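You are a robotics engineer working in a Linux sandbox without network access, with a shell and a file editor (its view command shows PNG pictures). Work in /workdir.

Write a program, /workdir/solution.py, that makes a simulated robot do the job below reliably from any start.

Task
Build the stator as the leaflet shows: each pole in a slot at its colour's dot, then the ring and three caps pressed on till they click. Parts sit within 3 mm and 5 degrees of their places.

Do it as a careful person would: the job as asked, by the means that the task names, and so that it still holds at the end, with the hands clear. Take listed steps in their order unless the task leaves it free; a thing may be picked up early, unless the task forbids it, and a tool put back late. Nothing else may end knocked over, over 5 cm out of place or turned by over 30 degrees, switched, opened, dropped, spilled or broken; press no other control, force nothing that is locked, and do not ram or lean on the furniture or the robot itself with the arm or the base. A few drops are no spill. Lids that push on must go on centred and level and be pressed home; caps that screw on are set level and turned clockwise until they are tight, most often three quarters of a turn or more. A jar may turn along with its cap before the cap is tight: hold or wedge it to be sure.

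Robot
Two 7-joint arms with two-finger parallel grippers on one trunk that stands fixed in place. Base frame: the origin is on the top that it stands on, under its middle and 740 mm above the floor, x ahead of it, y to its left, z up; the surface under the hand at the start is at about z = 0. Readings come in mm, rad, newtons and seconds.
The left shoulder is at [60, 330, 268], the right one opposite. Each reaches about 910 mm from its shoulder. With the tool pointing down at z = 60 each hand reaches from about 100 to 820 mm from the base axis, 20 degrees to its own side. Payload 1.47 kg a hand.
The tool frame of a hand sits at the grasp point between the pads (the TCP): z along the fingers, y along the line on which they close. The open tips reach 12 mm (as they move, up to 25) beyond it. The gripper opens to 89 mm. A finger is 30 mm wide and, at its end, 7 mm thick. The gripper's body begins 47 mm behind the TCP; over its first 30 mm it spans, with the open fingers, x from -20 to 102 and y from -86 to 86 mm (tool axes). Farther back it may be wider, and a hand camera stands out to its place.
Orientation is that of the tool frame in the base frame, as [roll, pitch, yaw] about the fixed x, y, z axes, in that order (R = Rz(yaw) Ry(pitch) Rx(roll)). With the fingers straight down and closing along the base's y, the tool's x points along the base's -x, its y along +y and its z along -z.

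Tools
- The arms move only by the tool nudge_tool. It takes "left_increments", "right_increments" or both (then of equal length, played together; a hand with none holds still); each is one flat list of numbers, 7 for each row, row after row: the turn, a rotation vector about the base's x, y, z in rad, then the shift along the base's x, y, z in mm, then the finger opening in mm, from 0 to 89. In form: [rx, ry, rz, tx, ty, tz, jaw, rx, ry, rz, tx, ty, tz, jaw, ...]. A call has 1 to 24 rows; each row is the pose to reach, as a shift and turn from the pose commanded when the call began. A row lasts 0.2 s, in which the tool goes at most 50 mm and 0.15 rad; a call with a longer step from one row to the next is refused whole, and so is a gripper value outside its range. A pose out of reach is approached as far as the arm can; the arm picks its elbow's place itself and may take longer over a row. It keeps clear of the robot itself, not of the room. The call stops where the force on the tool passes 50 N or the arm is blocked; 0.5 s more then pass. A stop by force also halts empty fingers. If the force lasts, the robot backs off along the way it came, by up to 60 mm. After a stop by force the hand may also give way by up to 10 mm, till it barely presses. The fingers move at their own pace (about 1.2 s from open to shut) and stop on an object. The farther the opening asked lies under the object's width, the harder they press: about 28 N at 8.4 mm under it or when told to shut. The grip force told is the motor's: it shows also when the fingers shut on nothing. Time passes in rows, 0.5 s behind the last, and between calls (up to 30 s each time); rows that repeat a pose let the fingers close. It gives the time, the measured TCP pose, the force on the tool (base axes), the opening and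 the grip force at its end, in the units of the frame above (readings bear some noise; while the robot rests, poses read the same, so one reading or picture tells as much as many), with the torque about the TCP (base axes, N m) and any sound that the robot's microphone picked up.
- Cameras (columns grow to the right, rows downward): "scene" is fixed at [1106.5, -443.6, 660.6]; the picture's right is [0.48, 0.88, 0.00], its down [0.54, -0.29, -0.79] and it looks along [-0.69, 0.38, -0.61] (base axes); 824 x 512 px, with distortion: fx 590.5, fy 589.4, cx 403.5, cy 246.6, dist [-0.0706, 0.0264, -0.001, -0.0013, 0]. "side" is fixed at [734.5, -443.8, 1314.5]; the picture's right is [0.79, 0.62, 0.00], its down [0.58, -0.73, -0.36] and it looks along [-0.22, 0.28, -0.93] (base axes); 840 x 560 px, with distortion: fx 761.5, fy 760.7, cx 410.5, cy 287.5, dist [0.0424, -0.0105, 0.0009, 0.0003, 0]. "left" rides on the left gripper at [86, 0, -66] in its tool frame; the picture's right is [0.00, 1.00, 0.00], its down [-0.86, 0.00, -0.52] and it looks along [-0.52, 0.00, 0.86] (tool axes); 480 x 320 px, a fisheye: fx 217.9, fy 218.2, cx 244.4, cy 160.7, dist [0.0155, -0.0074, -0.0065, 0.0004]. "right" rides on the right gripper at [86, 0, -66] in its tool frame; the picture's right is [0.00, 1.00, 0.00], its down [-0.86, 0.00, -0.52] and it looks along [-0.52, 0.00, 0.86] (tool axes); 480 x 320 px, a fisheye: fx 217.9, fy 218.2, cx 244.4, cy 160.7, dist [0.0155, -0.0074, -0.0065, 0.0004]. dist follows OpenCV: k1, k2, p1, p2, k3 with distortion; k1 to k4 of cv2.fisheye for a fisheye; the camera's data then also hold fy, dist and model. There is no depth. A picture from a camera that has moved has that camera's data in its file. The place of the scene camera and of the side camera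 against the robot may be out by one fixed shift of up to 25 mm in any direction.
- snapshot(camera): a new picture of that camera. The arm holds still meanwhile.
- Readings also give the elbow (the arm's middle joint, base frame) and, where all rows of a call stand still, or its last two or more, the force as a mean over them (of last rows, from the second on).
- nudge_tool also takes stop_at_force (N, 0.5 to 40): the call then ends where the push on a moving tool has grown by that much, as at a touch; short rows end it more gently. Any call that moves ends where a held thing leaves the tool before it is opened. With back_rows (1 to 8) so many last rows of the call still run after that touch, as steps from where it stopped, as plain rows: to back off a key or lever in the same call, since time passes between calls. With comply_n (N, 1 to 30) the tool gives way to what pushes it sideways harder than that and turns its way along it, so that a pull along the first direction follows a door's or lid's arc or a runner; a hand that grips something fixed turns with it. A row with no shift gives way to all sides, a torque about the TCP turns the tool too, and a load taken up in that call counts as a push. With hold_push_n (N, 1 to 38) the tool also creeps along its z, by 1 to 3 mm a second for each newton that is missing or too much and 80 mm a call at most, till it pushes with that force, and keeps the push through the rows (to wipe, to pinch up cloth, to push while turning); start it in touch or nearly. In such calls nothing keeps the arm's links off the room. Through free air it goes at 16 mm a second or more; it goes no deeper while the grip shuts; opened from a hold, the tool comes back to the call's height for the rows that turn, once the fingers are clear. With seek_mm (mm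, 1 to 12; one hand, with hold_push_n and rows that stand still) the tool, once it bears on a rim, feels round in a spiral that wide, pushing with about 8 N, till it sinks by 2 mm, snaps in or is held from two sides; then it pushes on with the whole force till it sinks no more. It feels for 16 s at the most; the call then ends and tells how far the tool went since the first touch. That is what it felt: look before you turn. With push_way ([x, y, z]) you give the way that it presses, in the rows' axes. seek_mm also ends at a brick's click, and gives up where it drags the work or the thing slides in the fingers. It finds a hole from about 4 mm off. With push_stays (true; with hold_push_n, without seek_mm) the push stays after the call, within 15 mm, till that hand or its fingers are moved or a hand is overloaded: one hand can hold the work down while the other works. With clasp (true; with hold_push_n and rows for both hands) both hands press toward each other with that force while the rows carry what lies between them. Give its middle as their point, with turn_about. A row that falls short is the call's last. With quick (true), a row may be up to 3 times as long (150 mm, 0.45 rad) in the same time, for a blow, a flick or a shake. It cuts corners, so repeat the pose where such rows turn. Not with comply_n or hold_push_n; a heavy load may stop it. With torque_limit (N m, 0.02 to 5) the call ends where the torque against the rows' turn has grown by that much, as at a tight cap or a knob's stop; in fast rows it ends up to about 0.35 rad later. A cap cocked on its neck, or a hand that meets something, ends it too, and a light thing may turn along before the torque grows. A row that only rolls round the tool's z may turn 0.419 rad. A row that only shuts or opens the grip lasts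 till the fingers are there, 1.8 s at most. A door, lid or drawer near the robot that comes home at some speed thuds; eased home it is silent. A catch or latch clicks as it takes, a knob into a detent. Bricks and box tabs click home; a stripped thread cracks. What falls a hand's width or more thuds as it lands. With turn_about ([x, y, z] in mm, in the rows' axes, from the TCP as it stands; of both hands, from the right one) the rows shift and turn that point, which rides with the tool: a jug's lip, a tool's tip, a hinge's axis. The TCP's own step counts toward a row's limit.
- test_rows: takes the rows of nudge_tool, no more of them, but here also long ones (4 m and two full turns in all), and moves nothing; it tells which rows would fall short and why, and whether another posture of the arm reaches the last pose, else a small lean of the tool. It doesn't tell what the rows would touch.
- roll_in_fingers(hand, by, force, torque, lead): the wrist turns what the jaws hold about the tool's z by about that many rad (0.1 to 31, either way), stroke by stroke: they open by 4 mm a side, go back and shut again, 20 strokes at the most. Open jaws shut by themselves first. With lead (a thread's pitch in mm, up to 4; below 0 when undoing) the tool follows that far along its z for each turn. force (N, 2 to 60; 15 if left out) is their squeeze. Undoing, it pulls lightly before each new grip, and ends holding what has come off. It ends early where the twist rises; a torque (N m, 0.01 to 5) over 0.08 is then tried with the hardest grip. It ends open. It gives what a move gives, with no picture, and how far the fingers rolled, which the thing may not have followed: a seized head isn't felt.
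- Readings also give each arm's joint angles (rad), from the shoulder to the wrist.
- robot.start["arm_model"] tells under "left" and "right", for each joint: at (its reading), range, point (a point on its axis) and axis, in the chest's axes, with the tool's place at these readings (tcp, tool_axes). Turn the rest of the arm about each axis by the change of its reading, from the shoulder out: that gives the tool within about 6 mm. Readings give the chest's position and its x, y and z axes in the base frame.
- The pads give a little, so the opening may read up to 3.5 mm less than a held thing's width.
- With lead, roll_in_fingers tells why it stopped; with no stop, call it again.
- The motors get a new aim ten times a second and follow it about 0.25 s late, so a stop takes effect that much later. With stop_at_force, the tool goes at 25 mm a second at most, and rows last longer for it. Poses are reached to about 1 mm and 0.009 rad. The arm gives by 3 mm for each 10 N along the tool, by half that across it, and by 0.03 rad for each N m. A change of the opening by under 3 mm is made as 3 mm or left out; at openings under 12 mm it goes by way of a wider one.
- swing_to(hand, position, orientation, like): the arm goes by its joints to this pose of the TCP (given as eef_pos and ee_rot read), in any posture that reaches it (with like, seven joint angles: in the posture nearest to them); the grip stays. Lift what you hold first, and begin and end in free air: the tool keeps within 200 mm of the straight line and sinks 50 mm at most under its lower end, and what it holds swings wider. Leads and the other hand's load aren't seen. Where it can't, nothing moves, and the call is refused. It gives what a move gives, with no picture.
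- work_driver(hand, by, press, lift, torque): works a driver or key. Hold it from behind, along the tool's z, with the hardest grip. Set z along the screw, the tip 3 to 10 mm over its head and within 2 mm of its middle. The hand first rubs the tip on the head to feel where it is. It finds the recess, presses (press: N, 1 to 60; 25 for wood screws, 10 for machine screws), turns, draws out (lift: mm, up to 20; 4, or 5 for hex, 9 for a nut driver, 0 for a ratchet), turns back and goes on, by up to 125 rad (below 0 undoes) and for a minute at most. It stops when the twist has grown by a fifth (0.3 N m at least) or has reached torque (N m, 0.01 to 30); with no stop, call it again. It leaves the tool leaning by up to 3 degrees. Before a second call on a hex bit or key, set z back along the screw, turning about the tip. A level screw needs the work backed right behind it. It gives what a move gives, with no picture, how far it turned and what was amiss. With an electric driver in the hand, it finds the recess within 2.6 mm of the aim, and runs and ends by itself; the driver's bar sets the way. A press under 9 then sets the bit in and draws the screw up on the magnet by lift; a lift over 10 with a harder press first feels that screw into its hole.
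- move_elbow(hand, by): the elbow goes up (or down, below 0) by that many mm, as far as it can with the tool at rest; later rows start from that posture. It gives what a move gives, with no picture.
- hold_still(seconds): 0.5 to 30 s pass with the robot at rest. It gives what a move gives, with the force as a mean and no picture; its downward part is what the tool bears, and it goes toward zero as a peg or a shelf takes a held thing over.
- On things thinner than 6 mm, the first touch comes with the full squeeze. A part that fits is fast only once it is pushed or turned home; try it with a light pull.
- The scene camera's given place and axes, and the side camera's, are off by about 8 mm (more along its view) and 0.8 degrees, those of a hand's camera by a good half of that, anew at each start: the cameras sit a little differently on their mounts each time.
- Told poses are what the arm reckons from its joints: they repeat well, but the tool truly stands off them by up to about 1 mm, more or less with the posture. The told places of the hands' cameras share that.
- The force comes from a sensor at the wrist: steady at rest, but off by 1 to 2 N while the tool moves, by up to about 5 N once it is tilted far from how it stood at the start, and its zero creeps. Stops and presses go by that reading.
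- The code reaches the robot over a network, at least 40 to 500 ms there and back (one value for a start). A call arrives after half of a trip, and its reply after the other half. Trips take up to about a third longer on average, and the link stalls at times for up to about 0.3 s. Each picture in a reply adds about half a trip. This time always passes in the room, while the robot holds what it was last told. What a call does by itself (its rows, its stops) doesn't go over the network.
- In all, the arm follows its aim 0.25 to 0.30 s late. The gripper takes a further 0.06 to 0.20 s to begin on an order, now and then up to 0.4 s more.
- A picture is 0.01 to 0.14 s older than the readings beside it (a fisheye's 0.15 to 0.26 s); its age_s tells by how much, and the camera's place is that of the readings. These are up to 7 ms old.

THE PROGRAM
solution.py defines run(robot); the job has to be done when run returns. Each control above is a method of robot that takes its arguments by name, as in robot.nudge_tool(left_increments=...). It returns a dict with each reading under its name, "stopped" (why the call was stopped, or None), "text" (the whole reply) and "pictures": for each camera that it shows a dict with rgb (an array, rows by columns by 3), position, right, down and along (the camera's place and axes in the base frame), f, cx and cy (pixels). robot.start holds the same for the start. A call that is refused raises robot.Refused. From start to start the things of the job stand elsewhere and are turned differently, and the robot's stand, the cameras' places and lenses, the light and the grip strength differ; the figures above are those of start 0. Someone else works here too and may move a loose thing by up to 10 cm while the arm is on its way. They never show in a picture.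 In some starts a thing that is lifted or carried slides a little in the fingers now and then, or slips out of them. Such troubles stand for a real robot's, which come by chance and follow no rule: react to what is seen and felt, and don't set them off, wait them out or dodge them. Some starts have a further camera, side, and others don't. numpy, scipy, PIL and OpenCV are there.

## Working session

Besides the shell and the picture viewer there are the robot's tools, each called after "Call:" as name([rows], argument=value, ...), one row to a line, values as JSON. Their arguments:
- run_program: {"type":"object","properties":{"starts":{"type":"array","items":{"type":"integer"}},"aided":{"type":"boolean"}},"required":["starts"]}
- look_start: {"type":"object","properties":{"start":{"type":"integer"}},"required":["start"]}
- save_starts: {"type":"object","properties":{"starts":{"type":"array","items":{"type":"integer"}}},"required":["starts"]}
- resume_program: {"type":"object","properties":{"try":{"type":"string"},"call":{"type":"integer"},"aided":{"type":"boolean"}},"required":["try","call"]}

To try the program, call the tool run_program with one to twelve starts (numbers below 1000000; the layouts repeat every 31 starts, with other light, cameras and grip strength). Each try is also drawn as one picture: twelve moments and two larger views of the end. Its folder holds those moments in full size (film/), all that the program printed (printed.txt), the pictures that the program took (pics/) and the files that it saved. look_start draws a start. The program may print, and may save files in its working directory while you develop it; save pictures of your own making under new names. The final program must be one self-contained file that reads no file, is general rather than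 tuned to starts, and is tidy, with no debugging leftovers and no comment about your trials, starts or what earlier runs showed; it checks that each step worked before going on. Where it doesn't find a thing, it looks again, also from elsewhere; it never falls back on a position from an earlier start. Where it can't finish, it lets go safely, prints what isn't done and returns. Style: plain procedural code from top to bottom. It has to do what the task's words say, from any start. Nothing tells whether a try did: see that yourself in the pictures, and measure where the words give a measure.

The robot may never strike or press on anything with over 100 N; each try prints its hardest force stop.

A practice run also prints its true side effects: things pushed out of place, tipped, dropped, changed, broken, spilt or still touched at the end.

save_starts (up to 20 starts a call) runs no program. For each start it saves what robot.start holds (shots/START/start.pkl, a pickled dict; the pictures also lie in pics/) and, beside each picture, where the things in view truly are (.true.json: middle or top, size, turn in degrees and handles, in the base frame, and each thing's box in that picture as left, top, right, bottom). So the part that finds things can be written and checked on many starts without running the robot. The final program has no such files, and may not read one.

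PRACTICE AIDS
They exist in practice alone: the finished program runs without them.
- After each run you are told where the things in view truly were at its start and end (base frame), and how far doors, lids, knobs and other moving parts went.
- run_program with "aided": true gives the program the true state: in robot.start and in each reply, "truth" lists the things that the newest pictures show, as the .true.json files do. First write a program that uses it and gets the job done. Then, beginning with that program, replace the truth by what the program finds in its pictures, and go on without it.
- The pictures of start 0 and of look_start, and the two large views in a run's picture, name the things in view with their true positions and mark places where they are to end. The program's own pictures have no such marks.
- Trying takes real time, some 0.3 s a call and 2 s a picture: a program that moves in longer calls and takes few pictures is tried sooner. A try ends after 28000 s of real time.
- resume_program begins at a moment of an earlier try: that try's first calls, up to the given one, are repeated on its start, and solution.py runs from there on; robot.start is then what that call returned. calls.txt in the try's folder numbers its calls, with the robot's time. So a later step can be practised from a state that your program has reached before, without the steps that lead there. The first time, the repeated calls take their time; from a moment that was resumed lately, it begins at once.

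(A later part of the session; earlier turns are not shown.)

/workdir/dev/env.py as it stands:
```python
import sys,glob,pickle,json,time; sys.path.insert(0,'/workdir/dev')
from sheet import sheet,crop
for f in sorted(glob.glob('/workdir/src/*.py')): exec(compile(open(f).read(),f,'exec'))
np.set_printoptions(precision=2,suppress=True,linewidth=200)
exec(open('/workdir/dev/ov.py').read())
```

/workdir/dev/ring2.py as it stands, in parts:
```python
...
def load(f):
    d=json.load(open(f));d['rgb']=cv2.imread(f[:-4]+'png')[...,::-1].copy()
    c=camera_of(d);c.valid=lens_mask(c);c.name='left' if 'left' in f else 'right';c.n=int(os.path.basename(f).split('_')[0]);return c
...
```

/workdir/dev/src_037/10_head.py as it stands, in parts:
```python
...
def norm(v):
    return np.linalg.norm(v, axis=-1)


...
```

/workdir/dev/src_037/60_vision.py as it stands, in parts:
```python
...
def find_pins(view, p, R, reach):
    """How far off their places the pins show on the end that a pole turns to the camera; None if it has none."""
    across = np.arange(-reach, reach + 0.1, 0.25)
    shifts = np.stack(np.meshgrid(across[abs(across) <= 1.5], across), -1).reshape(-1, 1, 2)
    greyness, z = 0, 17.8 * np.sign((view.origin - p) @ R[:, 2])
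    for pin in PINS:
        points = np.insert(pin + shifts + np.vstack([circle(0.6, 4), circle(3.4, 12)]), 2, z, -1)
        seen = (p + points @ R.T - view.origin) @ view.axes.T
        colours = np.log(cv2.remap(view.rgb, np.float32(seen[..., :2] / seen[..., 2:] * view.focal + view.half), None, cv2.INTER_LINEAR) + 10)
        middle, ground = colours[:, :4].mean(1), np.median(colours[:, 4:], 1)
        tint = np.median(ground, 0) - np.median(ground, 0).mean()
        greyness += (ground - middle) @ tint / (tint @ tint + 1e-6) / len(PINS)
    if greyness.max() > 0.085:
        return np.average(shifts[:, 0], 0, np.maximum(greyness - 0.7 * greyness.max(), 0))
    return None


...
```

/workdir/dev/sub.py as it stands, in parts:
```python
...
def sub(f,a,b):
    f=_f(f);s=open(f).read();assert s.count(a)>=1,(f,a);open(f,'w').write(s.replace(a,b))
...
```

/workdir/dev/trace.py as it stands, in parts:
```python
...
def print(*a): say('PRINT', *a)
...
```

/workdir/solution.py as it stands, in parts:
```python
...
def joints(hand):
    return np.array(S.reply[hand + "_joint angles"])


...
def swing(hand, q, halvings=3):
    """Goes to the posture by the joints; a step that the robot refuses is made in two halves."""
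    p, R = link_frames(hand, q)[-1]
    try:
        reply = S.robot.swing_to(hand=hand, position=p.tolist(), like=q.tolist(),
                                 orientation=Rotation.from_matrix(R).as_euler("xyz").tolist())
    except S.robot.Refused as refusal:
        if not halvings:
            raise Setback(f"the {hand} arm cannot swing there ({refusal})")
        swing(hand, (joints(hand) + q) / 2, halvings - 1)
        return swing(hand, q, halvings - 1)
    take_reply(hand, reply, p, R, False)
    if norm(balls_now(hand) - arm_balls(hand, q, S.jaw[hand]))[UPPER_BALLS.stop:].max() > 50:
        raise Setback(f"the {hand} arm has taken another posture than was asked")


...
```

```bash
cd /workdir; grep -l "poles2\?.pkl" dev/*.py; for f in $(grep -l "poles2.pkl" dev/*.py); do echo "--- $f"; cat $f; done | head -80; sed -n 225,294p src/60_vision.py
```

```text
dev/t60.py
dev/t61.py
dev/t62.py
--- dev/t61.py
exec(open('dev/env.py').read())
from multiprocessing import Pool
def leaflet_mask(cam): return np.zeros(cam.rgb.shape[:2],bool)
S.held=dict.fromkeys(HANDS);S.jaw=dict.fromkeys(HANDS,89.)
def job(d):
    cam=cam_of(d['e']);r=match_part(cam,d['kind'],d['p'])
    if r is None: return None
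    return dict(run=d['run'],n=d['n'],kind=d['kind'],t=d['t'],p=r.p,R=r.R,mk=r.marked,mis=r.misfit,view=close_up(cam,r.p,POLE.radius+5))
D=pickle.load(open('dev/poles.pkl','rb'))
with Pool(2) as P: R=[r for r in P.map(job,D,8) if r]
pickle.dump(R,open('dev/poles2.pkl','wb'));print(len(R))
--- dev/t62.py
exec(open('dev/env.py').read())
D=pickle.load(open('dev/poles2.pkl','rb'))
def pins(view,p,R,mode):
    eye=(view.origin-p)@R;end=np.sign(eye[2]);facing=(abs(eye[2])-17)/norm(eye)
    shifts=np.stack(np.meshgrid(*[np.arange(-1.5,1.6,0.5)]*2),-1).reshape(-1,1,2)
    probe=np.vstack([circle(0.6,4),circle(3.4,12)])
    out=[]
    for side in (-1,1):
        pts=np.concatenate([shifts+probe+(7.2,6.1*side),np.full((len(shifts),len(probe),1),17.8*end)],-1)
        s=(p+pts@R.T-view.origin)@view.axes.T;px=s[...,:2]/s[...,2:]*view.focal+view.half
        c=np.log(cv2.remap(view.rgb,px.astype(np.float32),None,cv2.INTER_LINEAR)+10)
        ground=np.median(c[:,4:],1);tint=np.median(ground,0);tint=tint-tint.mean()
        if mode==0: v=(ground-c[:,:4].mean(1))@tint/(tint@tint)
        elif mode==1: sat=c@tint/(tint@tint);v=np.percentile(sat[:,4:],25,axis=1)-sat[:,:4].mean(1)
        elif mode==2: sat=c@tint/(tint@tint);v=(sat[:,4:10]+sat[:,10:]).min(1)/2-sat[:,:4].mean(1)
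        out.append(v)
    return np.mean(out,0).max(),facing,view.pixel*view.focal
if __name__=='__main__':
  for mode in (0,1,2):
    print('mode',mode)
    for k in COLOURS:
        for t in (0,2):
            x=np.array([pins(d['view'],d['p'],d['R'],mode) for d in D if d['kind']==k and round(d['t']['tilt']/90)==t])
            print(k,t,len(x),np.percentile(x[:,0],[0,1,5,50,95,100]).round(3).tolist())
        x=np.array([pins(d['view'],d['p'],d['R'],mode) for d in D if d['kind']==k and round(d['t']['tilt']/90)==1])
        print(k,'lying',np.sort(x[x[:,1]>0.25,0]*100).round().astype(int).tolist())
def match_part(cam, kind, spot, like=None, slack=18.0):
    """Tries the part near the spot in all the ways it can rest, or in those close to the axes `like`; gives the best fit."""
    shape = SHAPES[kind]
    cam = SimpleNamespace(**{**vars(cam), "valid": cam.valid & ~leaflet_mask(cam)})
    view = close_up(cam, at_height(spot, 0.6 * shape.radius), shape.radius + slack)
    scores, margin = material_scores(view, kind), int(slack / view.pixel)
    guesses = []
    for rest, down in enumerate(shape.rests):
        for yaw in np.radians(np.arange(0, 1 if shape is CAP and down[2] else 360, 10)):
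            p, R = resting(shape, down, spot, yaw)
            if like is not None and turn_between(kind, R, like) > 0.3:
                continue
            materials = shape.materials[draw(view, shape, p, R, 3)[1::3, 1::3]][margin:-margin, margin:-margin]
            fit = sum(cv2.matchTemplate(scores[..., m], np.float32(materials == m), cv2.TM_CCORR)
                      for m in set(shape.materials[1:]))
            _, best, _, (u, v) = cv2.minMaxLoc(fit)
            ray = p - view.origin + view.pixel * ((u - margin) * view.axes[0] + (v - margin) * view.axes[1])
            guesses.append((best, rest, yaw, view.origin + ray * (p[2] - view.origin[2]) / ray[2], R))
    guesses.sort(key=lambda guess: -guess[0])
    chosen = []
    for guess in guesses:
        if guess[0] > 0.8 * guesses[0][0] and all(guess[1] != c[1] or abs(wrap(guess[2] - c[2])) > 0.45 for c in chosen):
            chosen.append(guess)
    if not chosen:
        return None
    view = close_up(cam, chosen[0][3], shape.radius + 5)
    covered = np.any([draw(view, shape, p, R) for *_, p, R in chosen[:7]], 0)
    unknown = cv2.dilate(np.uint8((cv2.dilate(np.uint8(covered), disc(2)) > 0) & ~mat_mask(view.rgb)), disc(1)) > 0
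    fits = [refine_pose(view, kind, shape, p, R, ON_THE_LEVEL, unknown) for *_, p, R in chosen[:7]]
    best = min(fits, key=doubt)
    if shape is POLE and (like is None or like[2, 2] > 0.7) and wrong_end(view, best.p, best.R):
        best = refine_pose(view, kind, shape, best.p, best.R * (1, -1, -1), ON_THE_LEVEL, unknown)
    alike = best.likeness > 0.48 and best.coloured > 0.5 and best.misfit < 0.75
    return best if alike and mat_round(cam, mat_mask(cam.rgb), cam.valid, kind, best.p) > 0.6 * MAT_ROUND[kind] else None


def on_workplace(p):
    """Whether the point lies on the mat round the carrier, and not in a bin or on another bench."""
    return (PLATE[0] + 6 < norm((p - S.centre)[:2]) < WORKPLACE and not near_robot(p, 60)
            and on_grid(S.to_mat, p) < 40 and on_grid(S.to_bins, p) > 10)


def spot_parts(cam):
    """Kinds and rough places of the patches on the mat that have the colour and the size of a part."""
    rgb = cv2.GaussianBlur(np.float32(cam.rgb), (0, 0), 0.6)
    mat, masks = mat_mask(cam.rgb), colour_masks(rgb)
    light = rgb.mean(2) / fill_in(rgb, mat).mean(2).clip(10)
    tinted = masks["red"] | masks["yellow"] | masks["blue"]
    masks.update(yellow=masks["yellow"] & (light > 0.85), ring=~mat & (light < 0.9), cap=~mat & ~tinted & (light > 1.15))
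    valid = cam.valid & ~leaflet_mask(cam)
    rim = cv2.erode(np.uint8(cam.valid), disc(3), borderValue=0) == 0
    spots = []
    for kind, mask in masks.items():
        height, smallest, largest = {"cap": (11, 7, 23), "ring": (12, 36, 72)}.get(kind, (24, 11, 52))
        mask = cv2.morphologyEx(np.uint8(mask & valid), cv2.MORPH_CLOSE, disc(1 if kind == "cap" else 2))
        _, labels, stats, middles = cv2.connectedComponentsWithStats(mask)
        for label in 1 + np.flatnonzero(stats[1:, 4] > 6):
            p = on_level(cam, middles[label], height)
            distance = norm(p - cam.origin)
            size, length = np.array([np.sqrt(stats[label, 4]), stats[label, 2:4].max()]) * distance / cam.focal[0]
            if not smallest < size < largest or length > 1.7 * largest or cam.origin[2] < 0.25 * distance:
                continue
            if not on_workplace(p) or on_leaflet(cam, p):
                continue
            share = mat_round(cam, mat, valid, kind, p) / MAT_ROUND[kind]
            crowded = any(norm(np.cross(spot.p - p, axes_towards(cam, p)[2])) < 30 for spot in spots)
            if share > 0.6 and (kind in COLOURS or not crowded):
                plain = share > 1 and not rim[labels == label].any() and norm((p - S.centre)[:2]) > PLATE[0] + distance / 30
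                spots.append(SimpleNamespace(kind=kind, p=p, distance=distance, plain=plain))
    return spots
```

```bash
cd /workdir; cat > dev/t83.py <<'P'
exec(open('dev/env.py').read())
D=pickle.load(open('dev/poles2.pkl','rb'));src=open('src/60_vision.py').read()
for z in ('17.8','18.5'):
    exec(src.replace('17.8 * np.sign',z+' * np.sign'))
    out={}
    for d in D:
        t=round(d['t']['tilt']/90);eye=(d['view'].origin-d['p'])@d['R']
        if abs(eye[2])-17>0.25*norm(eye): out.setdefault(t,[]).append(find_pins(d['view'],d['p'],d['R'],1.5) is not None)
    print(z,{t:(sum(v),len(v)) for t,v in out.items()})
P
python dev/t83.py
```

```text
17.8 {0: (400, 400), 1: (59, 156), 2: (0, 47)}
18.5 {0: (400, 400), 1: (61, 156), 2: (0, 47)}
```

```bash
cd /workdir; python - <<'P'
exec(open('dev/sub.py').read())
sub('60_vision.py','17.8 * np.sign','18.5 * np.sign')
sub('90_job.py','> 1.15]','> 1.05]')
exec(open('dev/env.py').read())
C=pickle.load(open('runs/040_start16/calls.pkl','rb'))
for c in C:
    if 647<=c[0]<=655 and c[1]=='swing_to': print(c[0],c[2]['hand'],np.array(c[2]['like']),np.array(c[4][c[2]['hand']+'_joint angles']),c[4]['stopped'])
P
dev/build.sh; rm -rf dev/src_041; cp -r src dev/src_041; python -m pyflakes solution.py 2>&1 | head; grep -n "open(\|pickle\|truth" solution.py
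```

```text
647 right [ 0.1  -0.33 -0.08  2.06 -0.03  1.42  0.03] [ 0.12 -0.34 -0.1   2.05 -0.03  1.42  0.03] None
648 left [ 1.02  0.65  2.77  2.39 -0.15  1.51  0.13] [ 1.05  0.66  2.75  2.39 -0.16  1.51  0.14] None
649 left [ 0.38  0.92  2.9   2.73 -0.11  1.57  0.09] [ 0.42  0.93  2.87  2.73 -0.13  1.57  0.12] None
650 left [ 0.14  0.96  2.61  2.33 -0.03  1.8   0.07] [ 0.15  0.97  2.61  2.33 -0.03  1.8   0.08] None
651 left [-0.1   1.01  2.33  1.93  0.06  2.02  0.06] [-0.11  1.    2.33  1.93  0.07  2.02  0.05] None
652 left [ 0.09  1.01  2.34  1.64 -0.33  2.31  0.15] [-0.08  0.87  2.3   1.65 -0.26  2.25 -0.04] None
654 right [ 0.76 -0.4  -0.39  2.05 -0.16  1.44  0.16] [ 0.72 -0.39 -0.36  2.05 -0.14  1.45  0.14] None
655 right [ 1.4  -0.46 -0.69  2.05 -0.29  1.47  0.28] [ 1.42 -0.46 -0.7   2.04 -0.29  1.47  0.28] None
1957 lines
python3.13: No module named pyflakes
```

Call:
run_program(starts=[1033,1034,1035,1036,1037,1038,1039,1040,1041,1042,1043,1044])

```text
start 1033: the program ran to its end; ended at 1393 s after 718 calls; force stops 0; side effects: none; picture: runs/041_start1033/film.png
truly, at the start (base frame, mm): stator carrier middle [360.0, -266.0, 32.0], turned -62.0 degrees; red stator pole middle [200.0, -386.0, 19.0], turned -28.0 degrees; yellow stator pole middle [457.0, -432.0, 19.0], turned 141.0 degrees; blue stator pole middle [258.0, -56.0, 19.0], turned -176.0 degrees; red stator pole middle [505.0, -372.0, 19.0], turned 142.0 degrees; yellow stator pole middle [450.0, -122.0, 19.0], turned -94.0 degrees; blue stator pole middle [335.0, -444.0, 19.0], turned 55.0 degrees; red stator pole middle [156.0, -23.0, 19.0], turned -150.0 degrees; yellow stator pole middle [256.0, -180.0, 19.0], turned -41.0 degrees; blue stator pole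 middle [597.0, -280.0, 19.0], turned -44.0 degrees; connection ring middle [362.0, -33.0, 14.0], turned -154.0 degrees; masking cap middle [600.0, -382.0, 9.0], turned 115.0 degrees; masking cap middle [680.0, -417.0, 9.0], turned -72.0 degrees; masking cap middle [539.0, -310.0, 9.0], turned 148.0 degrees; stator leaflet middle [571.0, 24.0, 133.0], turned -40.0 degrees
truly, at the end (base frame, mm): stator carrier middle [359.0, -265.0, 32.0], turned -62.0 degrees; red stator pole middle [360.0, -223.0, 31.0], turned 89.0 degrees; yellow stator pole middle [401.0, -259.0, 31.0], turned 8.0 degrees; blue stator pole middle [318.0, -256.0, 31.0], turned 168.0 degrees; red stator pole middle [395.0, -287.0, 31.0], turned -32.0 degrees; yellow stator pole middle [344.0, -303.0, 31.0], turned -112.0 degrees; blue stator pole middle [373.0, -305.0, 31.0], turned -71.0 degrees; red stator pole middle [322.0, -285.0, 31.0], turned -151.0 degrees; yellow stator pole middle [333.0, -233.0, 31.0], turned 129.0 degrees; blue stator pole middle [387.0, -234.0, 31.0], turned 49.0 degrees; connection ring middle [359.0, -265.0, 57.0], turned -61.0 degrees; masking cap middle [343.0, -255.0, 70.0], turned -144.0 degrees; masking cap middle [359.0, -284.0, 70.0], turned -25.0 degrees; masking cap middle [376.0, -256.0, 70.0], turned 126.0 degrees; stator leaflet middle [571.0, 24.0, 133.0], turned -40.0 degrees
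yellow pole: stopped (left hand): the held thing left the tool; the commanded pose is now the measured one; trying again.
blue pole: stopped (right hand): the held thing left the tool; the commanded pose is now the measured one; trying again.
The stator is built.

start 1034: the program ran to its end; ended at 1101 s after 651 calls; force stops 0; side effects: none; picture: runs/041_start1034/film.png
truly, at the start (base frame, mm): stator carrier middle [373.0, 302.0, 32.0], turned 153.0 degrees; red stator pole middle [143.0, 420.0, 19.0], turned -56.0 degrees; yellow stator pole middle [247.0, 47.0, 19.0], turned -155.0 degrees; blue stator pole middle [243.0, 448.0, 19.0], turned -174.0 degrees; red stator pole middle [339.0, 131.0, 19.0], turned 177.0 degrees; yellow stator pole middle [464.0, 448.0, 19.0], turned 170.0 degrees; blue stator pole middle [216.0, 217.0, 19.0], turned -62.0 degrees; red stator pole middle [257.0, 560.0, 19.0], turned 91.0 degrees; yellow stator pole middle [361.0, 469.0, 19.0], turned 151.0 degrees; blue stator pole middle [394.0, 91.0, 19.0], turned 96.0 degrees; connection ring middle [380.0, 593.0, 14.0], turned -176.0 degrees; masking cap middle [298.0, 33.0, 9.0], turned -80.0 degrees; masking cap middle [400.0, -10.0, 9.0], turned 48.0 degrees; masking cap middle [486.0, 80.0, 9.0], turned 18.0 degrees; stator leaflet middle [638.0, 344.0, 133.0], turned -89.0 degrees
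truly, at the end (base frame, mm): stator carrier middle [373.0, 302.0, 32.0], turned 153.0 degrees; red stator pole middle [391.0, 340.0, 31.0], turned 64.0 degrees; yellow stator pole middle [343.0, 273.0, 31.0], turned -136.0 degrees; blue stator pole middle [411.0, 318.0, 31.0], turned 23.0 degrees; red stator pole middle [331.0, 300.0, 31.0], turned -177.0 degrees; yellow stator pole middle [363.0, 342.0, 31.0], turned 104.0 degrees; blue stator pole middle [367.0, 261.0, 31.0], turned -97.0 degrees; red stator pole middle [395.0, 267.0, 31.0], turned -57.0 degrees; yellow stator pole middle [413.0, 289.0, 31.0], turned -18.0 degrees; blue stator pole middle [339.0, 326.0, 31.0], turned 145.0 degrees; connection ring middle [373.0, 302.0, 57.0], turned 152.0 degrees; masking cap middle [392.0, 302.0, 70.0], turned -31.0 degrees; masking cap middle [363.0, 318.0, 70.0], turned 39.0 degrees; masking cap middle [364.0, 285.0, 70.0], turned -13.0 degrees; yellow stator bench bin middle [705.0, -285.0, 50.0], turned -93.0 degrees
The stator is built.

start 1035: the program ran to its end; ended at 1008 s after 631 calls; force stops 0; side effects: none; picture: runs/041_start1035/film.png
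truly, at the start (base frame, mm): stator carrier middle [363.0, -256.0, 32.0], turned -129.0 degrees; red stator pole middle [187.0, -271.0, 19.0], turned -134.0 degrees; yellow stator pole middle [578.0, -397.0, 19.0], turned -99.0 degrees; blue stator pole middle [143.0, -125.0, 19.0], turned -82.0 degrees; red stator pole middle [504.0, -324.0, 19.0], turned -68.0 degrees; yellow stator pole middle [452.0, -121.0, 19.0], turned 124.0 degrees; blue stator pole middle [244.0, -455.0, 19.0], turned -55.0 degrees; red stator pole middle [211.0, -68.0, 19.0], turned 3.0 degrees; yellow stator pole middle [360.0, -62.0, 19.0], turned 121.0 degrees; blue stator pole middle [629.0, -285.0, 19.0], turned 114.0 degrees; connection ring middle [300.0, -113.0, 14.0], turned -49.0 degrees; masking cap middle [464.0, -523.0, 9.0], turned -113.0 degrees; masking cap middle [588.0, -499.0, 9.0], turned -11.0 degrees; masking cap middle [608.0, -334.0, 9.0], turned 62.0 degrees; stator leaflet middle [545.0, 27.0, 133.0], turned -37.0 degrees
truly, at the end (base frame, mm): stator carrier middle [362.0, -255.0, 32.0], turned -130.0 degrees; red stator pole middle [329.0, -228.0, 31.0], turned 142.0 degrees; yellow stator pole middle [382.0, -219.0, 31.0], turned 61.0 degrees; blue stator pole middle [354.0, -214.0, 31.0], turned 101.0 degrees; red stator pole middle [401.0, -240.0, 31.0], turned 21.0 degrees; yellow stator pole middle [320.0, -255.0, 31.0], turned -180.0 degrees; blue stator pole middle [401.0, -268.0, 31.0], turned -20.0 degrees; red stator pole middle [355.0, -296.0, 31.0], turned -99.0 degrees; yellow stator pole middle [382.0, -290.0, 31.0], turned -60.0 degrees; blue stator pole middle [330.0, -281.0, 31.0], turned -140.0 degrees; connection ring middle [362.0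, -255.0, 57.0], turned -130.0 degrees; masking cap middle [376.0, -267.0, 70.0], turned -157.0 degrees; masking cap middle [365.0, -236.0, 70.0], turned 164.0 degrees; masking cap middle [344.0, -261.0, 70.0], turned 36.0 degrees; stator leaflet middle [545.0, 27.0, 133.0], turned -37.0 degrees
yellow pole: the fingers shut on nothing; trying again.
The stator is built.

start 1036: the program ran to its end; ended at 1059 s after 613 calls; force stops 0; side effects: none; picture: runs/041_start1036/film.png
truly, at the start (base frame, mm): stator carrier middle [459.0, -39.0, 32.0], turned -6.0 degrees; red stator pole middle [322.0, 59.0, 19.0], turned -167.0 degrees; yellow stator pole middle [679.0, -3.0, 19.0], turned -63.0 degrees; blue stator pole middle [257.0, -41.0, 19.0], turned -78.0 degrees; red stator pole middle [617.0, 6.0, 19.0], turned -108.0 degrees; yellow stator pole middle [303.0, 148.0, 19.0], turned -170.0 degrees; blue stator pole middle [655.0, -88.0, 19.0], turned -69.0 degrees; red stator pole middle [101.0, 49.0, 19.0], turned -149.0 degrees; yellow stator pole middle [322.0, -111.0, 19.0], turned 87.0 degrees; blue stator pole middle [641.0, 112.0, 19.0], turned 54.0 degrees; connection ring middle [225.0, 79.0, 14.0], turned -34.0 degrees; masking cap middle [754.0, -116.0, 9.0], turned 23.0 degrees; masking cap middle [754.0, 95.0, 9.0], turned -55.0 degrees; masking cap middle [729.0, 227.0, 9.0], turned 60.0 degrees; stator leaflet middle [437.0, 327.0, 133.0], turned -13.0 degrees
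truly, at the end (base frame, mm): stator carrier middle [459.0, -38.0, 32.0], turned -5.0 degrees; red stator pole middle [425.0, -14.0, 31.0], turned 146.0 degrees; yellow stator pole middle [483.0, -73.0, 31.0], turned -55.0 degrees; blue stator pole middle [429.0, -68.0, 31.0], turned -135.0 degrees; red stator pole middle [456.0, -80.0, 31.0], turned -95.0 degrees; yellow stator pole middle [417.0, -42.0, 31.0], turned -175.0 degrees; blue stator pole middle [500.0, -50.0, 31.0], turned -16.0 degrees; red stator pole middle [498.0, -21.0, 31.0], turned 25.0 degrees; yellow stator pole middle [477.0, -1.0, 31.0], turned 64.0 degrees; blue stator pole middle [449.0, 2.0, 31.0], turned 104.0 degrees; connection ring middle [459.0, -38.0, 57.0], turned -7.0 degrees; masking cap middle [442.0, -46.0, 70.0], turned -100.0 degrees; masking cap middle [461.0, -20.0, 70.0], turned -109.0 degrees; masking cap middle [474.0, -50.0, 70.0], turned 110.0 degrees; stator leaflet middle [437.0, 327.0, 133.0], turned -13.0 degrees
red pole: the part is not as it was seen; trying again.
The stator is built.

start 1037: the program ran to its end; ended at 1132 s after 654 calls; force stops 0; side effects: none; picture: runs/041_start1037/film.png
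truly, at the start (base frame, mm): stator carrier middle [261.0, 224.0, 32.0], turned 4.0 degrees; red stator pole middle [213.0, 349.0, 19.0], turned -108.0 degrees; yellow stator pole middle [328.0, 82.0, 19.0], turned 78.0 degrees; blue stator pole middle [324.0, 418.0, 19.0], turned -106.0 degrees; red stator pole middle [419.0, 139.0, 19.0], turned -146.0 degrees; yellow stator pole middle [488.0, 201.0, 19.0], turned 6.0 degrees; blue stator pole middle [210.0, 44.0, 19.0], turned -43.0 degrees; red stator pole middle [279.0, 526.0, 19.0], turned -57.0 degrees; yellow stator pole middle [449.0, 278.0, 19.0], turned 165.0 degrees; blue stator pole middle [384.0, 80.0, 19.0], turned 5.0 degrees; connection ring middle [468.0, 416.0, 14.0], turned -81.0 degrees; masking cap middle [404.0, -47.0, 9.0], turned -23.0 degrees; masking cap middle [420.0, -104.0, 9.0], turned -144.0 degrees; masking cap middle [472.0, 80.0, 9.0], turned 10.0 degrees; stator leaflet middle [653.0, 269.0, 133.0], turned -98.0 degrees
truly, at the end (base frame, mm): stator carrier middle [261.0, 224.0, 32.0], turned 4.0 degrees; red stator pole middle [223.0, 243.0, 31.0], turned 153.0 degrees; yellow stator pole middle [220.0, 214.0, 31.0], turned -167.0 degrees; blue stator pole middle [244.0, 261.0, 31.0], turned 113.0 degrees; red stator pole middle [263.0, 182.0, 31.0], turned -86.0 degrees; yellow stator pole middle [273.0, 265.0, 31.0], turned 73.0 degrees; blue stator pole middle [236.0, 190.0, 31.0], turned -126.0 degrees; red stator pole middle [295.0, 247.0, 31.0], turned 34.0 degrees; yellow stator pole middle [289.0, 194.0, 31.0], turned -47.0 degrees; blue stator pole middle [302.0, 220.0, 31.0], turned -5.0 degrees; connection ring middle [261.0, 224.0, 57.0], turned 5.0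 degrees; masking cap middle [278.0, 216.0, 70.0], turned -131.0 degrees; masking cap middle [259.0, 243.0, 70.0], turned -2.0 degrees; masking cap middle [245.0, 213.0, 70.0], turned -133.0 degrees; stator leaflet middle [653.0, 269.0, 133.0], turned -98.0 degrees
red pole: the part is not as it was seen; trying again.
The stator is built.

start 1038: the program ran to its end; ended at 1339 s after 709 calls; force stops 0; side effects: none; picture: runs/041_start1038/film.png
truly, at the start (base frame, mm): stator carrier middle [284.0, 317.0, 32.0], turned 93.0 degrees; red stator pole middle [138.0, 410.0, 19.0], turned -5.0 degrees; yellow stator pole middle [241.0, 122.0, 19.0], turned -27.0 degrees; blue stator pole middle [225.0, 500.0, 19.0], turned -11.0 degrees; red stator pole middle [463.0, 234.0, 19.0], turned -4.0 degrees; yellow stator pole middle [447.0, 443.0, 19.0], turned 17.0 degrees; blue stator pole middle [224.0, 180.0, 19.0], turned 90.0 degrees; red stator pole middle [237.0, 560.0, 19.0], turned -108.0 degrees; yellow stator pole middle [374.0, 432.0, 19.0], turned 15.0 degrees; blue stator pole middle [343.0, 200.0, 19.0], turned -21.0 degrees; connection ring middle [382.0, 538.0, 14.0], turned 26.0 degrees; masking cap middle [322.0, 110.0, 9.0], turned -67.0 degrees; masking cap middle [357.0, -84.0, 9.0], turned -119.0 degrees; masking cap middle [424.0, 37.0, 9.0], turned 130.0 degrees; stator leaflet middle [621.0, 221.0, 133.0], turned -90.0 degrees
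truly, at the end (base frame, mm): stator carrier middle [287.0, 318.0, 32.0], turned 92.0 degrees; red stator pole middle [267.0, 282.0, 31.0], turned -118.0 degrees; yellow stator pole middle [295.0, 278.0, 31.0], turned -78.0 degrees; blue stator pole middle [292.0, 359.0, 31.0], turned 82.0 degrees; red stator pole middle [329.0, 320.0, 31.0], turned 2.0 degrees; yellow stator pole middle [248.0, 331.0, 31.0], turned 162.0 degrees; blue stator pole middle [320.0, 293.0, 31.0], turned -38.0 degrees; red stator pole middle [264.0, 354.0, 31.0], turned 122.0 degrees; yellow stator pole middle [318.0, 346.0, 31.0], turned 41.0 degrees; blue stator pole middle [249.0, 303.0, 31.0], turned -158.0 degrees; connection ring middle [287.0, 318.0, 57.0], turned 92.0 degrees; masking cap middle [297.0, 302.0, 70.0], turned 138.0 degrees; masking cap middle [296.0, 335.0, 70.0], turned 164.0 degrees; masking cap middle [268.0, 318.0, 70.0], turned 92.0 degrees; yellow stator bench bin middle [705.0, -285.0, 50.0], turned -93.0 degrees
red pole: the part is not as it was seen; trying again.
The stator is built.

start 1039: the program ran to its end; ended at 1638 s after 926 calls; force stops 0; side effects: none; picture: runs/041_start1039/film.png
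truly, at the start (base frame, mm): stator carrier middle [212.0, -38.0, 32.0], turned -81.0 degrees; red stator pole middle [114.0, 98.0, 19.0], turned 45.0 degrees; yellow stator pole middle [339.0, -184.0, 19.0], turned 52.0 degrees; blue stator pole middle [157.0, 197.0, 19.0], turned -163.0 degrees; red stator pole middle [252.0, -165.0, 19.0], turned -77.0 degrees; yellow stator pole middle [337.0, 63.0, 19.0], turned -1.0 degrees; blue stator pole middle [94.0, -169.0, 19.0], turned -167.0 degrees; red stator pole middle [210.0, 287.0, 19.0], turned -127.0 degrees; yellow stator pole middle [215.0, 87.0, 19.0], turned -147.0 degrees; blue stator pole middle [308.0, -288.0, 19.0], turned 30.0 degrees; connection ring middle [338.0, 258.0, 14.0], turned 83.0 degrees; masking cap middle [135.0, -218.0, 9.0], turned -49.0 degrees; masking cap middle [239.0, -336.0, 9.0], turned -63.0 degrees; masking cap middle [389.0, -260.0, 9.0], turned 65.0 degrees; stator leaflet middle [550.0, -38.0, 133.0], turned -85.0 degrees; blue stator bench bin middle [605.0, -470.0, 50.0], turned -88.0 degrees
truly, at the end (base frame, mm): stator carrier middle [211.0, -38.0, 32.0], turned -81.0 degrees; red stator pole middle [226.0, 0.0, 31.0], turned 69.0 degrees; yellow stator pole middle [197.0, 2.0, 31.0], turned 110.0 degrees; blue stator pole middle [176.0, -17.0, 31.0], turned 150.0 degrees; red stator pole middle [238.0, -71.0, 31.0], turned -51.0 degrees; yellow stator pole middle [252.0, -46.0, 31.0], turned -11.0 degrees; blue stator pole middle [211.0, -80.0, 31.0], turned -91.0 degrees; red stator pole middle [170.0, -45.0, 31.0], turned -171.0 degrees; yellow stator pole middle [185.0, -70.0, 31.0], turned -130.0 degrees; blue stator pole middle [248.0, -17.0, 31.0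], turned 29.0 degrees; connection ring middle [211.0, -38.0, 57.0], turned -80.0 degrees; masking cap middle [230.0, -35.0, 70.0], turned -70.0 degrees; masking cap middle [205.0, -56.0, 70.0], turned 99.0 degrees; masking cap middle [199.0, -24.0, 70.0], turned 44.0 degrees; blue stator bench bin middle [605.0, -470.0, 50.0], turned -88.0 degrees; yellow stator bench bin middle [605.0, -635.0, 50.0], turned -93.0 degrees
red pole: stopped in row 4 (right hand): the held thing left the tool; the commanded pose is now the measured one; trying again.
yellow pole: stopped in row 3 (right hand): the held thing left the tool; the commanded pose is now the measured one; trying again.
yellow pole: stopped in row 5 (right hand): the held thing left the tool; the commanded pose is now the measured one; trying again.
yellow pole: stopped (right hand): the held thing left the tool; the commanded pose is now the measured one; trying again.
The stator is built.

start 1040: the program ran to its end; ended at 961 s after 601 calls; force stops 0; side effects: none; picture: runs/041_start1040/film.png
truly, at the start (base frame, mm): stator carrier middle [344.0, -237.0, 32.0], turned -39.0 degrees; red stator pole middle [179.0, -282.0, 19.0], turned -61.0 degrees; yellow stator pole middle [528.0, -367.0, 19.0], turned -146.0 degrees; blue stator pole middle [217.0, -11.0, 19.0], turned -100.0 degrees; red stator pole middle [534.0, -264.0, 19.0], turned 64.0 degrees; yellow stator pole middle [488.0, -129.0, 19.0], turned -169.0 degrees; blue stator pole middle [449.0, -395.0, 19.0], turned -142.0 degrees; red stator pole middle [121.0, -26.0, 19.0], turned 68.0 degrees; yellow stator pole middle [263.0, -73.0, 19.0], turned -9.0 degrees; blue stator pole middle [693.0, -270.0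, 19.0], turned -81.0 degrees; connection ring middle [367.0, 12.0, 14.0], turned 28.0 degrees; masking cap middle [478.0, -292.0, 9.0], turned -80.0 degrees; masking cap middle [754.0, -424.0, 9.0], turned -86.0 degrees; masking cap middle [639.0, -254.0, 9.0], turned -121.0 degrees; stator leaflet middle [658.0, -12.0, 133.0], turned -44.0 degrees
truly, at the end (base frame, mm): stator carrier middle [343.0, -236.0, 32.0], turned -39.0 degrees; red stator pole middle [328.0, -197.0, 31.0], turned 111.0 degrees; yellow stator pole middle [378.0, -214.0, 31.0], turned 32.0 degrees; blue stator pole middle [302.0, -244.0, 31.0], turned -170.0 degrees; red stator pole middle [384.0, -243.0, 31.0], turned -9.0 degrees; yellow stator pole middle [307.0, -216.0, 31.0], turned 151.0 degrees; blue stator pole middle [356.0, -196.0, 31.0], turned 72.0 degrees; red stator pole middle [317.0, -269.0, 31.0], turned -128.0 degrees; yellow stator pole middle [344.0, -279.0, 31.0], turned -88.0 degrees; blue stator pole middle [371.0, -268.0, 31.0], turned -48.0 degrees; connection ring middle [343.0, -236.0, 57.0], turned -38.0 degrees; masking cap middle [355.0, -221.0, 70.0], turned -23.0 degrees; masking cap middle [324.0, -233.0, 70.0], turned 84.0 degrees; masking cap middle [350.0, -254.0, 70.0], turned 88.0 degrees; stator leaflet middle [658.0, -12.0, 133.0], turned -44.0 degrees
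The stator is built.

start 1041: the program ran to its end; ended at 1637 s after 938 calls; force stops 0; side effects: none; picture: runs/041_start1041/film.png
truly, at the start (base frame, mm): stator carrier middle [372.0, -172.0, 32.0], turned -130.0 degrees; red stator pole middle [214.0, -309.0, 19.0], turned 10.0 degrees; yellow stator pole middle [572.0, -234.0, 19.0], turned -99.0 degrees; blue stator pole middle [204.0, -186.0, 19.0], turned 39.0 degrees; red stator pole middle [521.0, -288.0, 19.0], turned -151.0 degrees; yellow stator pole middle [385.0, 20.0, 19.0], turned -94.0 degrees; blue stator pole middle [369.0, -359.0, 19.0], turned -31.0 degrees; red stator pole middle [226.0, -18.0, 19.0], turned -71.0 degrees; yellow stator pole middle [201.0, -103.0, 19.0], turned 47.0 degrees; blue stator pole middle [632.0, -266.0, 19.0], turned 24.0 degrees; connection ring middle [421.0, 91.0, 14.0], turned -133.0 degrees; masking cap middle [608.0, -360.0, 9.0], turned 88.0 degrees; masking cap middle [720.0, -442.0, 9.0], turned 26.0 degrees; masking cap middle [703.0, -376.0, 9.0], turned 104.0 degrees; stator leaflet middle [669.0, -44.0, 133.0], turned -42.0 degrees
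truly, at the end (base frame, mm): stator carrier middle [366.0, -175.0, 32.0], turned -132.0 degrees; red stator pole middle [357.0, -216.0, 31.0], turned -102.0 degrees; yellow stator pole middle [386.0, -212.0, 31.0], turned -58.0 degrees; blue stator pole middle [360.0, -134.0, 31.0], turned 97.0 degrees; red stator pole middle [406.0, -162.0, 31.0], turned 18.0 degrees; yellow stator pole middle [324.0, -174.0, 31.0], turned 178.0 degrees; blue stator pole middle [405.0, -191.0, 31.0], turned -22.0 degrees; red stator pole middle [335.0, -147.0, 31.0], turned 138.0 degrees; yellow stator pole middle [388.0, -141.0, 31.0], turned 57.0 degrees; blue stator pole middle [333.0, -201.0, 31.0], turned -142.0 degrees; connection ring middle [366.0, -175.0, 57.0], turned -132.0 degrees; masking cap middle [369.0, -157.0, 70.0], turned 57.0 degrees; masking cap middle [348.0, -181.0, 70.0], turned -17.0 degrees; masking cap middle [380.0, -188.0, 70.0], turned -27.0 degrees; stator leaflet middle [669.0, -44.0, 133.0], turned -42.0 degrees
red pole: the fingers shut on nothing; trying again.
red pole: the part is not as it was seen; trying again.
red pole: the part is not as it was seen; trying again.
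red pole: the part is not as it was seen; trying again.
red pole: the part is not as it was seen; trying again.
red pole: the part is not as it was seen; trying again.
red pole: the part is not as it was seen; trying again.
blue pole: stopped (right hand): the held thing left the tool; the commanded pose is now the measured one; trying again.
The stator is built.

start 1042: the program ran to its end; ended at 1054 s after 589 calls; force stops 0; side effects: none; picture: runs/041_start1042/film.png
truly, at the start (base frame, mm): stator carrier middle [381.0, -195.0, 32.0], turned -30.0 degrees; red stator pole middle [202.0, -329.0, 19.0], turned -142.0 degrees; yellow stator pole middle [582.0, -340.0, 19.0], turned -12.0 degrees; blue stator pole middle [202.0, -203.0, 19.0], turned 159.0 degrees; red stator pole middle [467.0, -314.0, 19.0], turned -135.0 degrees; yellow stator pole middle [321.0, -31.0, 19.0], turned 14.0 degrees; blue stator pole middle [324.0, -355.0, 19.0], turned -111.0 degrees; red stator pole middle [195.0, -64.0, 19.0], turned -141.0 degrees; yellow stator pole middle [252.0, -89.0, 19.0], turned -57.0 degrees; blue stator pole middle [550.0, -115.0, 19.0], turned -48.0 degrees; connection ring middle [135.0, 15.0, 14.0], turned 47.0 degrees; masking cap middle [442.0, -425.0, 9.0], turned 137.0 degrees; masking cap middle [610.0, -528.0, 9.0], turned -24.0 degrees; masking cap middle [597.0, -239.0, 9.0], turned -64.0 degrees; stator leaflet middle [625.0, 29.0, 133.0], turned -45.0 degrees
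truly, at the end (base frame, mm): stator carrier middle [381.0, -195.0, 32.0], turned -30.0 degrees; red stator pole middle [360.0, -159.0, 31.0], turned 121.0 degrees; yellow stator pole middle [388.0, -236.0, 31.0], turned -80.0 degrees; blue stator pole middle [389.0, -154.0, 31.0], turned 80.0 degrees; red stator pole middle [423.0, -195.0, 31.0], turned -1.0 degrees; yellow stator pole middle [342.0, -181.0, 31.0], turned 160.0 degrees; blue stator pole middle [414.0, -222.0, 31.0], turned -40.0 degrees; red stator pole middle [361.0, -231.0, 31.0], turned -119.0 degrees; yellow stator pole middle [413.0, -169.0, 31.0], turned 40.0 degrees; blue stator pole middle [342.0, -209.0, 31.0], turned -160.0 degrees; connection ring middle [381.0, -195.0, 57.0], turned -31.0 degrees; masking cap middle [391.0, -179.0, 70.0], turned -117.0 degrees; masking cap middle [362.0, -194.0, 70.0], turned 30.0 degrees; masking cap middle [390.0, -212.0, 70.0], turned 105.0 degrees; stator leaflet middle [625.0, 29.0, 133.0], turned -45.0 degrees
red pole: the part is not as it was seen; trying again.
The stator is built.

start 1043: the program ran to its end; ended at 1879 s after 1010 calls; force stops 0; side effects: none; picture: runs/041_start1043/film.png
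truly, at the start (base frame, mm): stator carrier middle [244.0, 255.0, 32.0], turned -94.0 degrees; red stator pole middle [212.0, 434.0, 19.0], turned 137.0 degrees; yellow stator pole middle [382.0, 141.0, 19.0], turned -149.0 degrees; blue stator pole middle [291.0, 468.0, 19.0], turned -177.0 degrees; red stator pole middle [304.0, 62.0, 19.0], turned 138.0 degrees; yellow stator pole middle [411.0, 351.0, 19.0], turned 157.0 degrees; blue stator pole middle [101.0, 224.0, 19.0], turned -39.0 degrees; red stator pole middle [168.0, 496.0, 19.0], turned -94.0 degrees; yellow stator pole middle [389.0, 276.0, 19.0], turned -28.0 degrees; blue stator pole middle [430.0, 46.0, 19.0], turned -120.0 degrees; connection ring middle [366.0, 449.0, 14.0], turned -89.0 degrees; masking cap middle [313.0, 119.0, 9.0], turned -72.0 degrees; masking cap middle [352.0, -44.0, 9.0], turned -78.0 degrees; masking cap middle [357.0, 69.0, 9.0], turned -61.0 degrees; stator leaflet middle [588.0, 321.0, 133.0], turned -97.0 degrees
truly, at the end (base frame, mm): stator carrier middle [245.0, 256.0, 32.0], turned -94.0 degrees; red stator pole middle [202.0, 259.0, 31.0], turned 175.0 degrees; yellow stator pole middle [241.0, 298.0, 31.0], turned 94.0 degrees; blue stator pole middle [215.0, 285.0, 31.0], turned 137.0 degrees; red stator pole middle [264.0, 218.0, 31.0], turned -64.0 degrees; yellow stator pole middle [211.0, 232.0, 31.0], turned -143.0 degrees; blue stator pole middle [286.0, 268.0, 31.0], turned 16.0 degrees; red stator pole middle [268.0, 291.0, 31.0], turned 57.0 degrees; yellow stator pole middle [283.0, 240.0, 31.0], turned -23.0 degrees; blue stator pole middle [235.0, 215.0, 31.0], turned -104.0 degrees; connection ring middle [245.0, 256.0, 57.0], turned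 -93.0 degrees; masking cap middle [234.0, 240.0, 70.0], turned -114.0 degrees; masking cap middle [236.0, 273.0, 70.0], turned -9.0 degrees; masking cap middle [264.0, 255.0, 70.0], turned -103.0 degrees; stator leaflet middle [588.0, 321.0, 133.0], turned -97.0 degrees
red pole: the part is not as it was seen; trying again.
red pole: the left arm falls short of the pose; trying again.
yellow pole: stopped (left hand): the held thing left the tool; the commanded pose is now the measured one; trying again.
yellow pole: stopped in row 7 (right hand): the held thing left the tool; the commanded pose is now the measured one; trying again.
blue pole: stopped in row 6 (right hand): the held thing left the tool; the commanded pose is now the measured one; trying again.
No look from that side: there is no free way for the right arm.
The stator is built.

start 1044: the program ran to its end; ended at 1002 s after 637 calls; force stops 0; side effects: none; picture: runs/041_start1044/film.png
truly, at the start (base frame, mm): stator carrier middle [431.0, 285.0, 32.0], turned -174.0 degrees; red stator pole middle [226.0, 425.0, 19.0], turned -12.0 degrees; yellow stator pole middle [245.0, 72.0, 19.0], turned -55.0 degrees; blue stator pole middle [246.0, 543.0, 19.0], turned -94.0 degrees; red stator pole middle [382.0, 162.0, 19.0], turned -159.0 degrees; yellow stator pole middle [292.0, 318.0, 19.0], turned -30.0 degrees; blue stator pole middle [162.0, 225.0, 19.0], turned -34.0 degrees; red stator pole middle [382.0, 626.0, 19.0], turned 13.0 degrees; yellow stator pole middle [343.0, 446.0, 19.0], turned -86.0 degrees; blue stator pole middle [449.0, 97.0, 19.0], turned 37.0 degrees; connection ring middle [490.0, 522.0, 14.0], turned -33.0 degrees; masking cap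 middle [213.0, 22.0, 9.0], turned 1.0 degrees; masking cap middle [347.0, 56.0, 9.0], turned -93.0 degrees; masking cap middle [390.0, 44.0, 9.0], turned -47.0 degrees; stator leaflet middle [670.0, 372.0, 133.0], turned -84.0 degrees; blue stator bench bin middle [705.0, -120.0, 50.0], turned -88.0 degrees
truly, at the end (base frame, mm): stator carrier middle [431.0, 285.0, 32.0], turned -174.0 degrees; red stator pole middle [427.0, 326.0, 31.0], turned 96.0 degrees; yellow stator pole middle [401.0, 314.0, 31.0], turned 136.0 degrees; blue stator pole middle [450.0, 247.0, 31.0], turned -64.0 degrees; red stator pole middle [470.0, 269.0, 31.0], turned -23.0 degrees; yellow stator pole middle [472.0, 297.0, 31.0], turned 16.0 degrees; blue stator pole middle [390.0, 288.0, 31.0], turned 176.0 degrees; red stator pole middle [398.0, 259.0, 31.0], turned -142.0 degrees; yellow stator pole middle [421.0, 245.0, 31.0], turned -103.0 degrees; blue stator pole middle [454.0, 319.0, 31.0], turned 56.0 degrees; connection ring middle [431.0, 285.0, 57.0], turned -174.0 degrees; masking cap middle [414.0, 292.0, 70.0], turned 167.0 degrees; masking cap middle [433.0, 266.0, 70.0], turned 11.0 degrees; masking cap middle [446.0, 296.0, 70.0], turned -11.0 degrees; yellow stator bench bin middle [705.0, -285.0, 50.0], turned -93.0 degrees; blue stator bench bin middle [705.0, -120.0, 50.0], turned -88.0 degrees
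cap: the carrier's dots do not show; trying again.
The stator is built.
```

```bash
cd /workdir; cat dev/ends.py; cat dev/pics.py; ls runs/041_start1041; python dev/ends.py 041
```

```text
exec(open('dev/env.py').read())
# last hand picture over the stator of each unaided run
import os
ims=[]
for run in sorted(glob.glob('runs/'+sys.argv[1]+'_*')):
    js=sorted(glob.glob(run+'/pics/*_left.json')+glob.glob(run+'/pics/*_right.json'),key=lambda f:int(os.path.basename(f).split('_')[0]))
    im=cv2.imread(js[-1][:-4]+'png');im=cv2.resize(im[20:230,130:360],None,fx=1.7,fy=1.7,interpolation=cv2.INTER_CUBIC)
    im=np.uint8(255*(im/255)**.7);cv2.putText(im,run[-4:],(4,20),0,.7,(255,255,255),2);ims.append(im)
while len(ims)%4: ims.append(0*ims[0])
cv2.imwrite('view/a.png',np.vstack([np.hstack(ims[i:i+4]) for i in range(0,len(ims),4)]))
exec(open('dev/ring2.py').read().split('def setup')[0])
run,t0,t1=sys.argv[1],float(sys.argv[2]),float(sys.argv[3])
calls=[l.split() for l in open(f'runs/{run}/calls.txt')]
snaps=[(int(c[0]),float(c[1])) for c in calls if c[3]=='snapshot']
js=sorted([f for f in glob.glob(f'runs/{run}/pics/*.json') if 'true' not in f and not os.path.basename(f).startswith('000')],key=lambda f:int(os.path.basename(f).split('_')[0]))
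print(len(snaps),len(js));ims=[];lab=[];prev=0
for (n,t),f in zip(snaps,js):
    if t0<=t<=t1:
        c=load(f);p,R=tool_of(c);name=os.path.basename(f)[:-5]
        print(n,t,name,''.join({'swing_to':'S','nudge_tool':'n','hold_still':'.'}.get(x[3],'') for x in calls[prev:n]),p.round().tolist(),f'yaw {np.degrees(azimuth(R[:,0])):.0f} tilt {np.degrees(np.arcsin(R[2,0])):.0f}' if 'left' in name or 'right' in name else '')
        ims.append(cv2.resize(np.uint8(255*(c.rgb/255)**.75),(300,200),interpolation=cv2.INTER_AREA));lab.append(f'{n} {t:.0f}s')
    prev=n
sheet(ims[:48],'view/a.png',6,lab)
calls.txt
film
film.png
pics
printed.txt
solution.py
```

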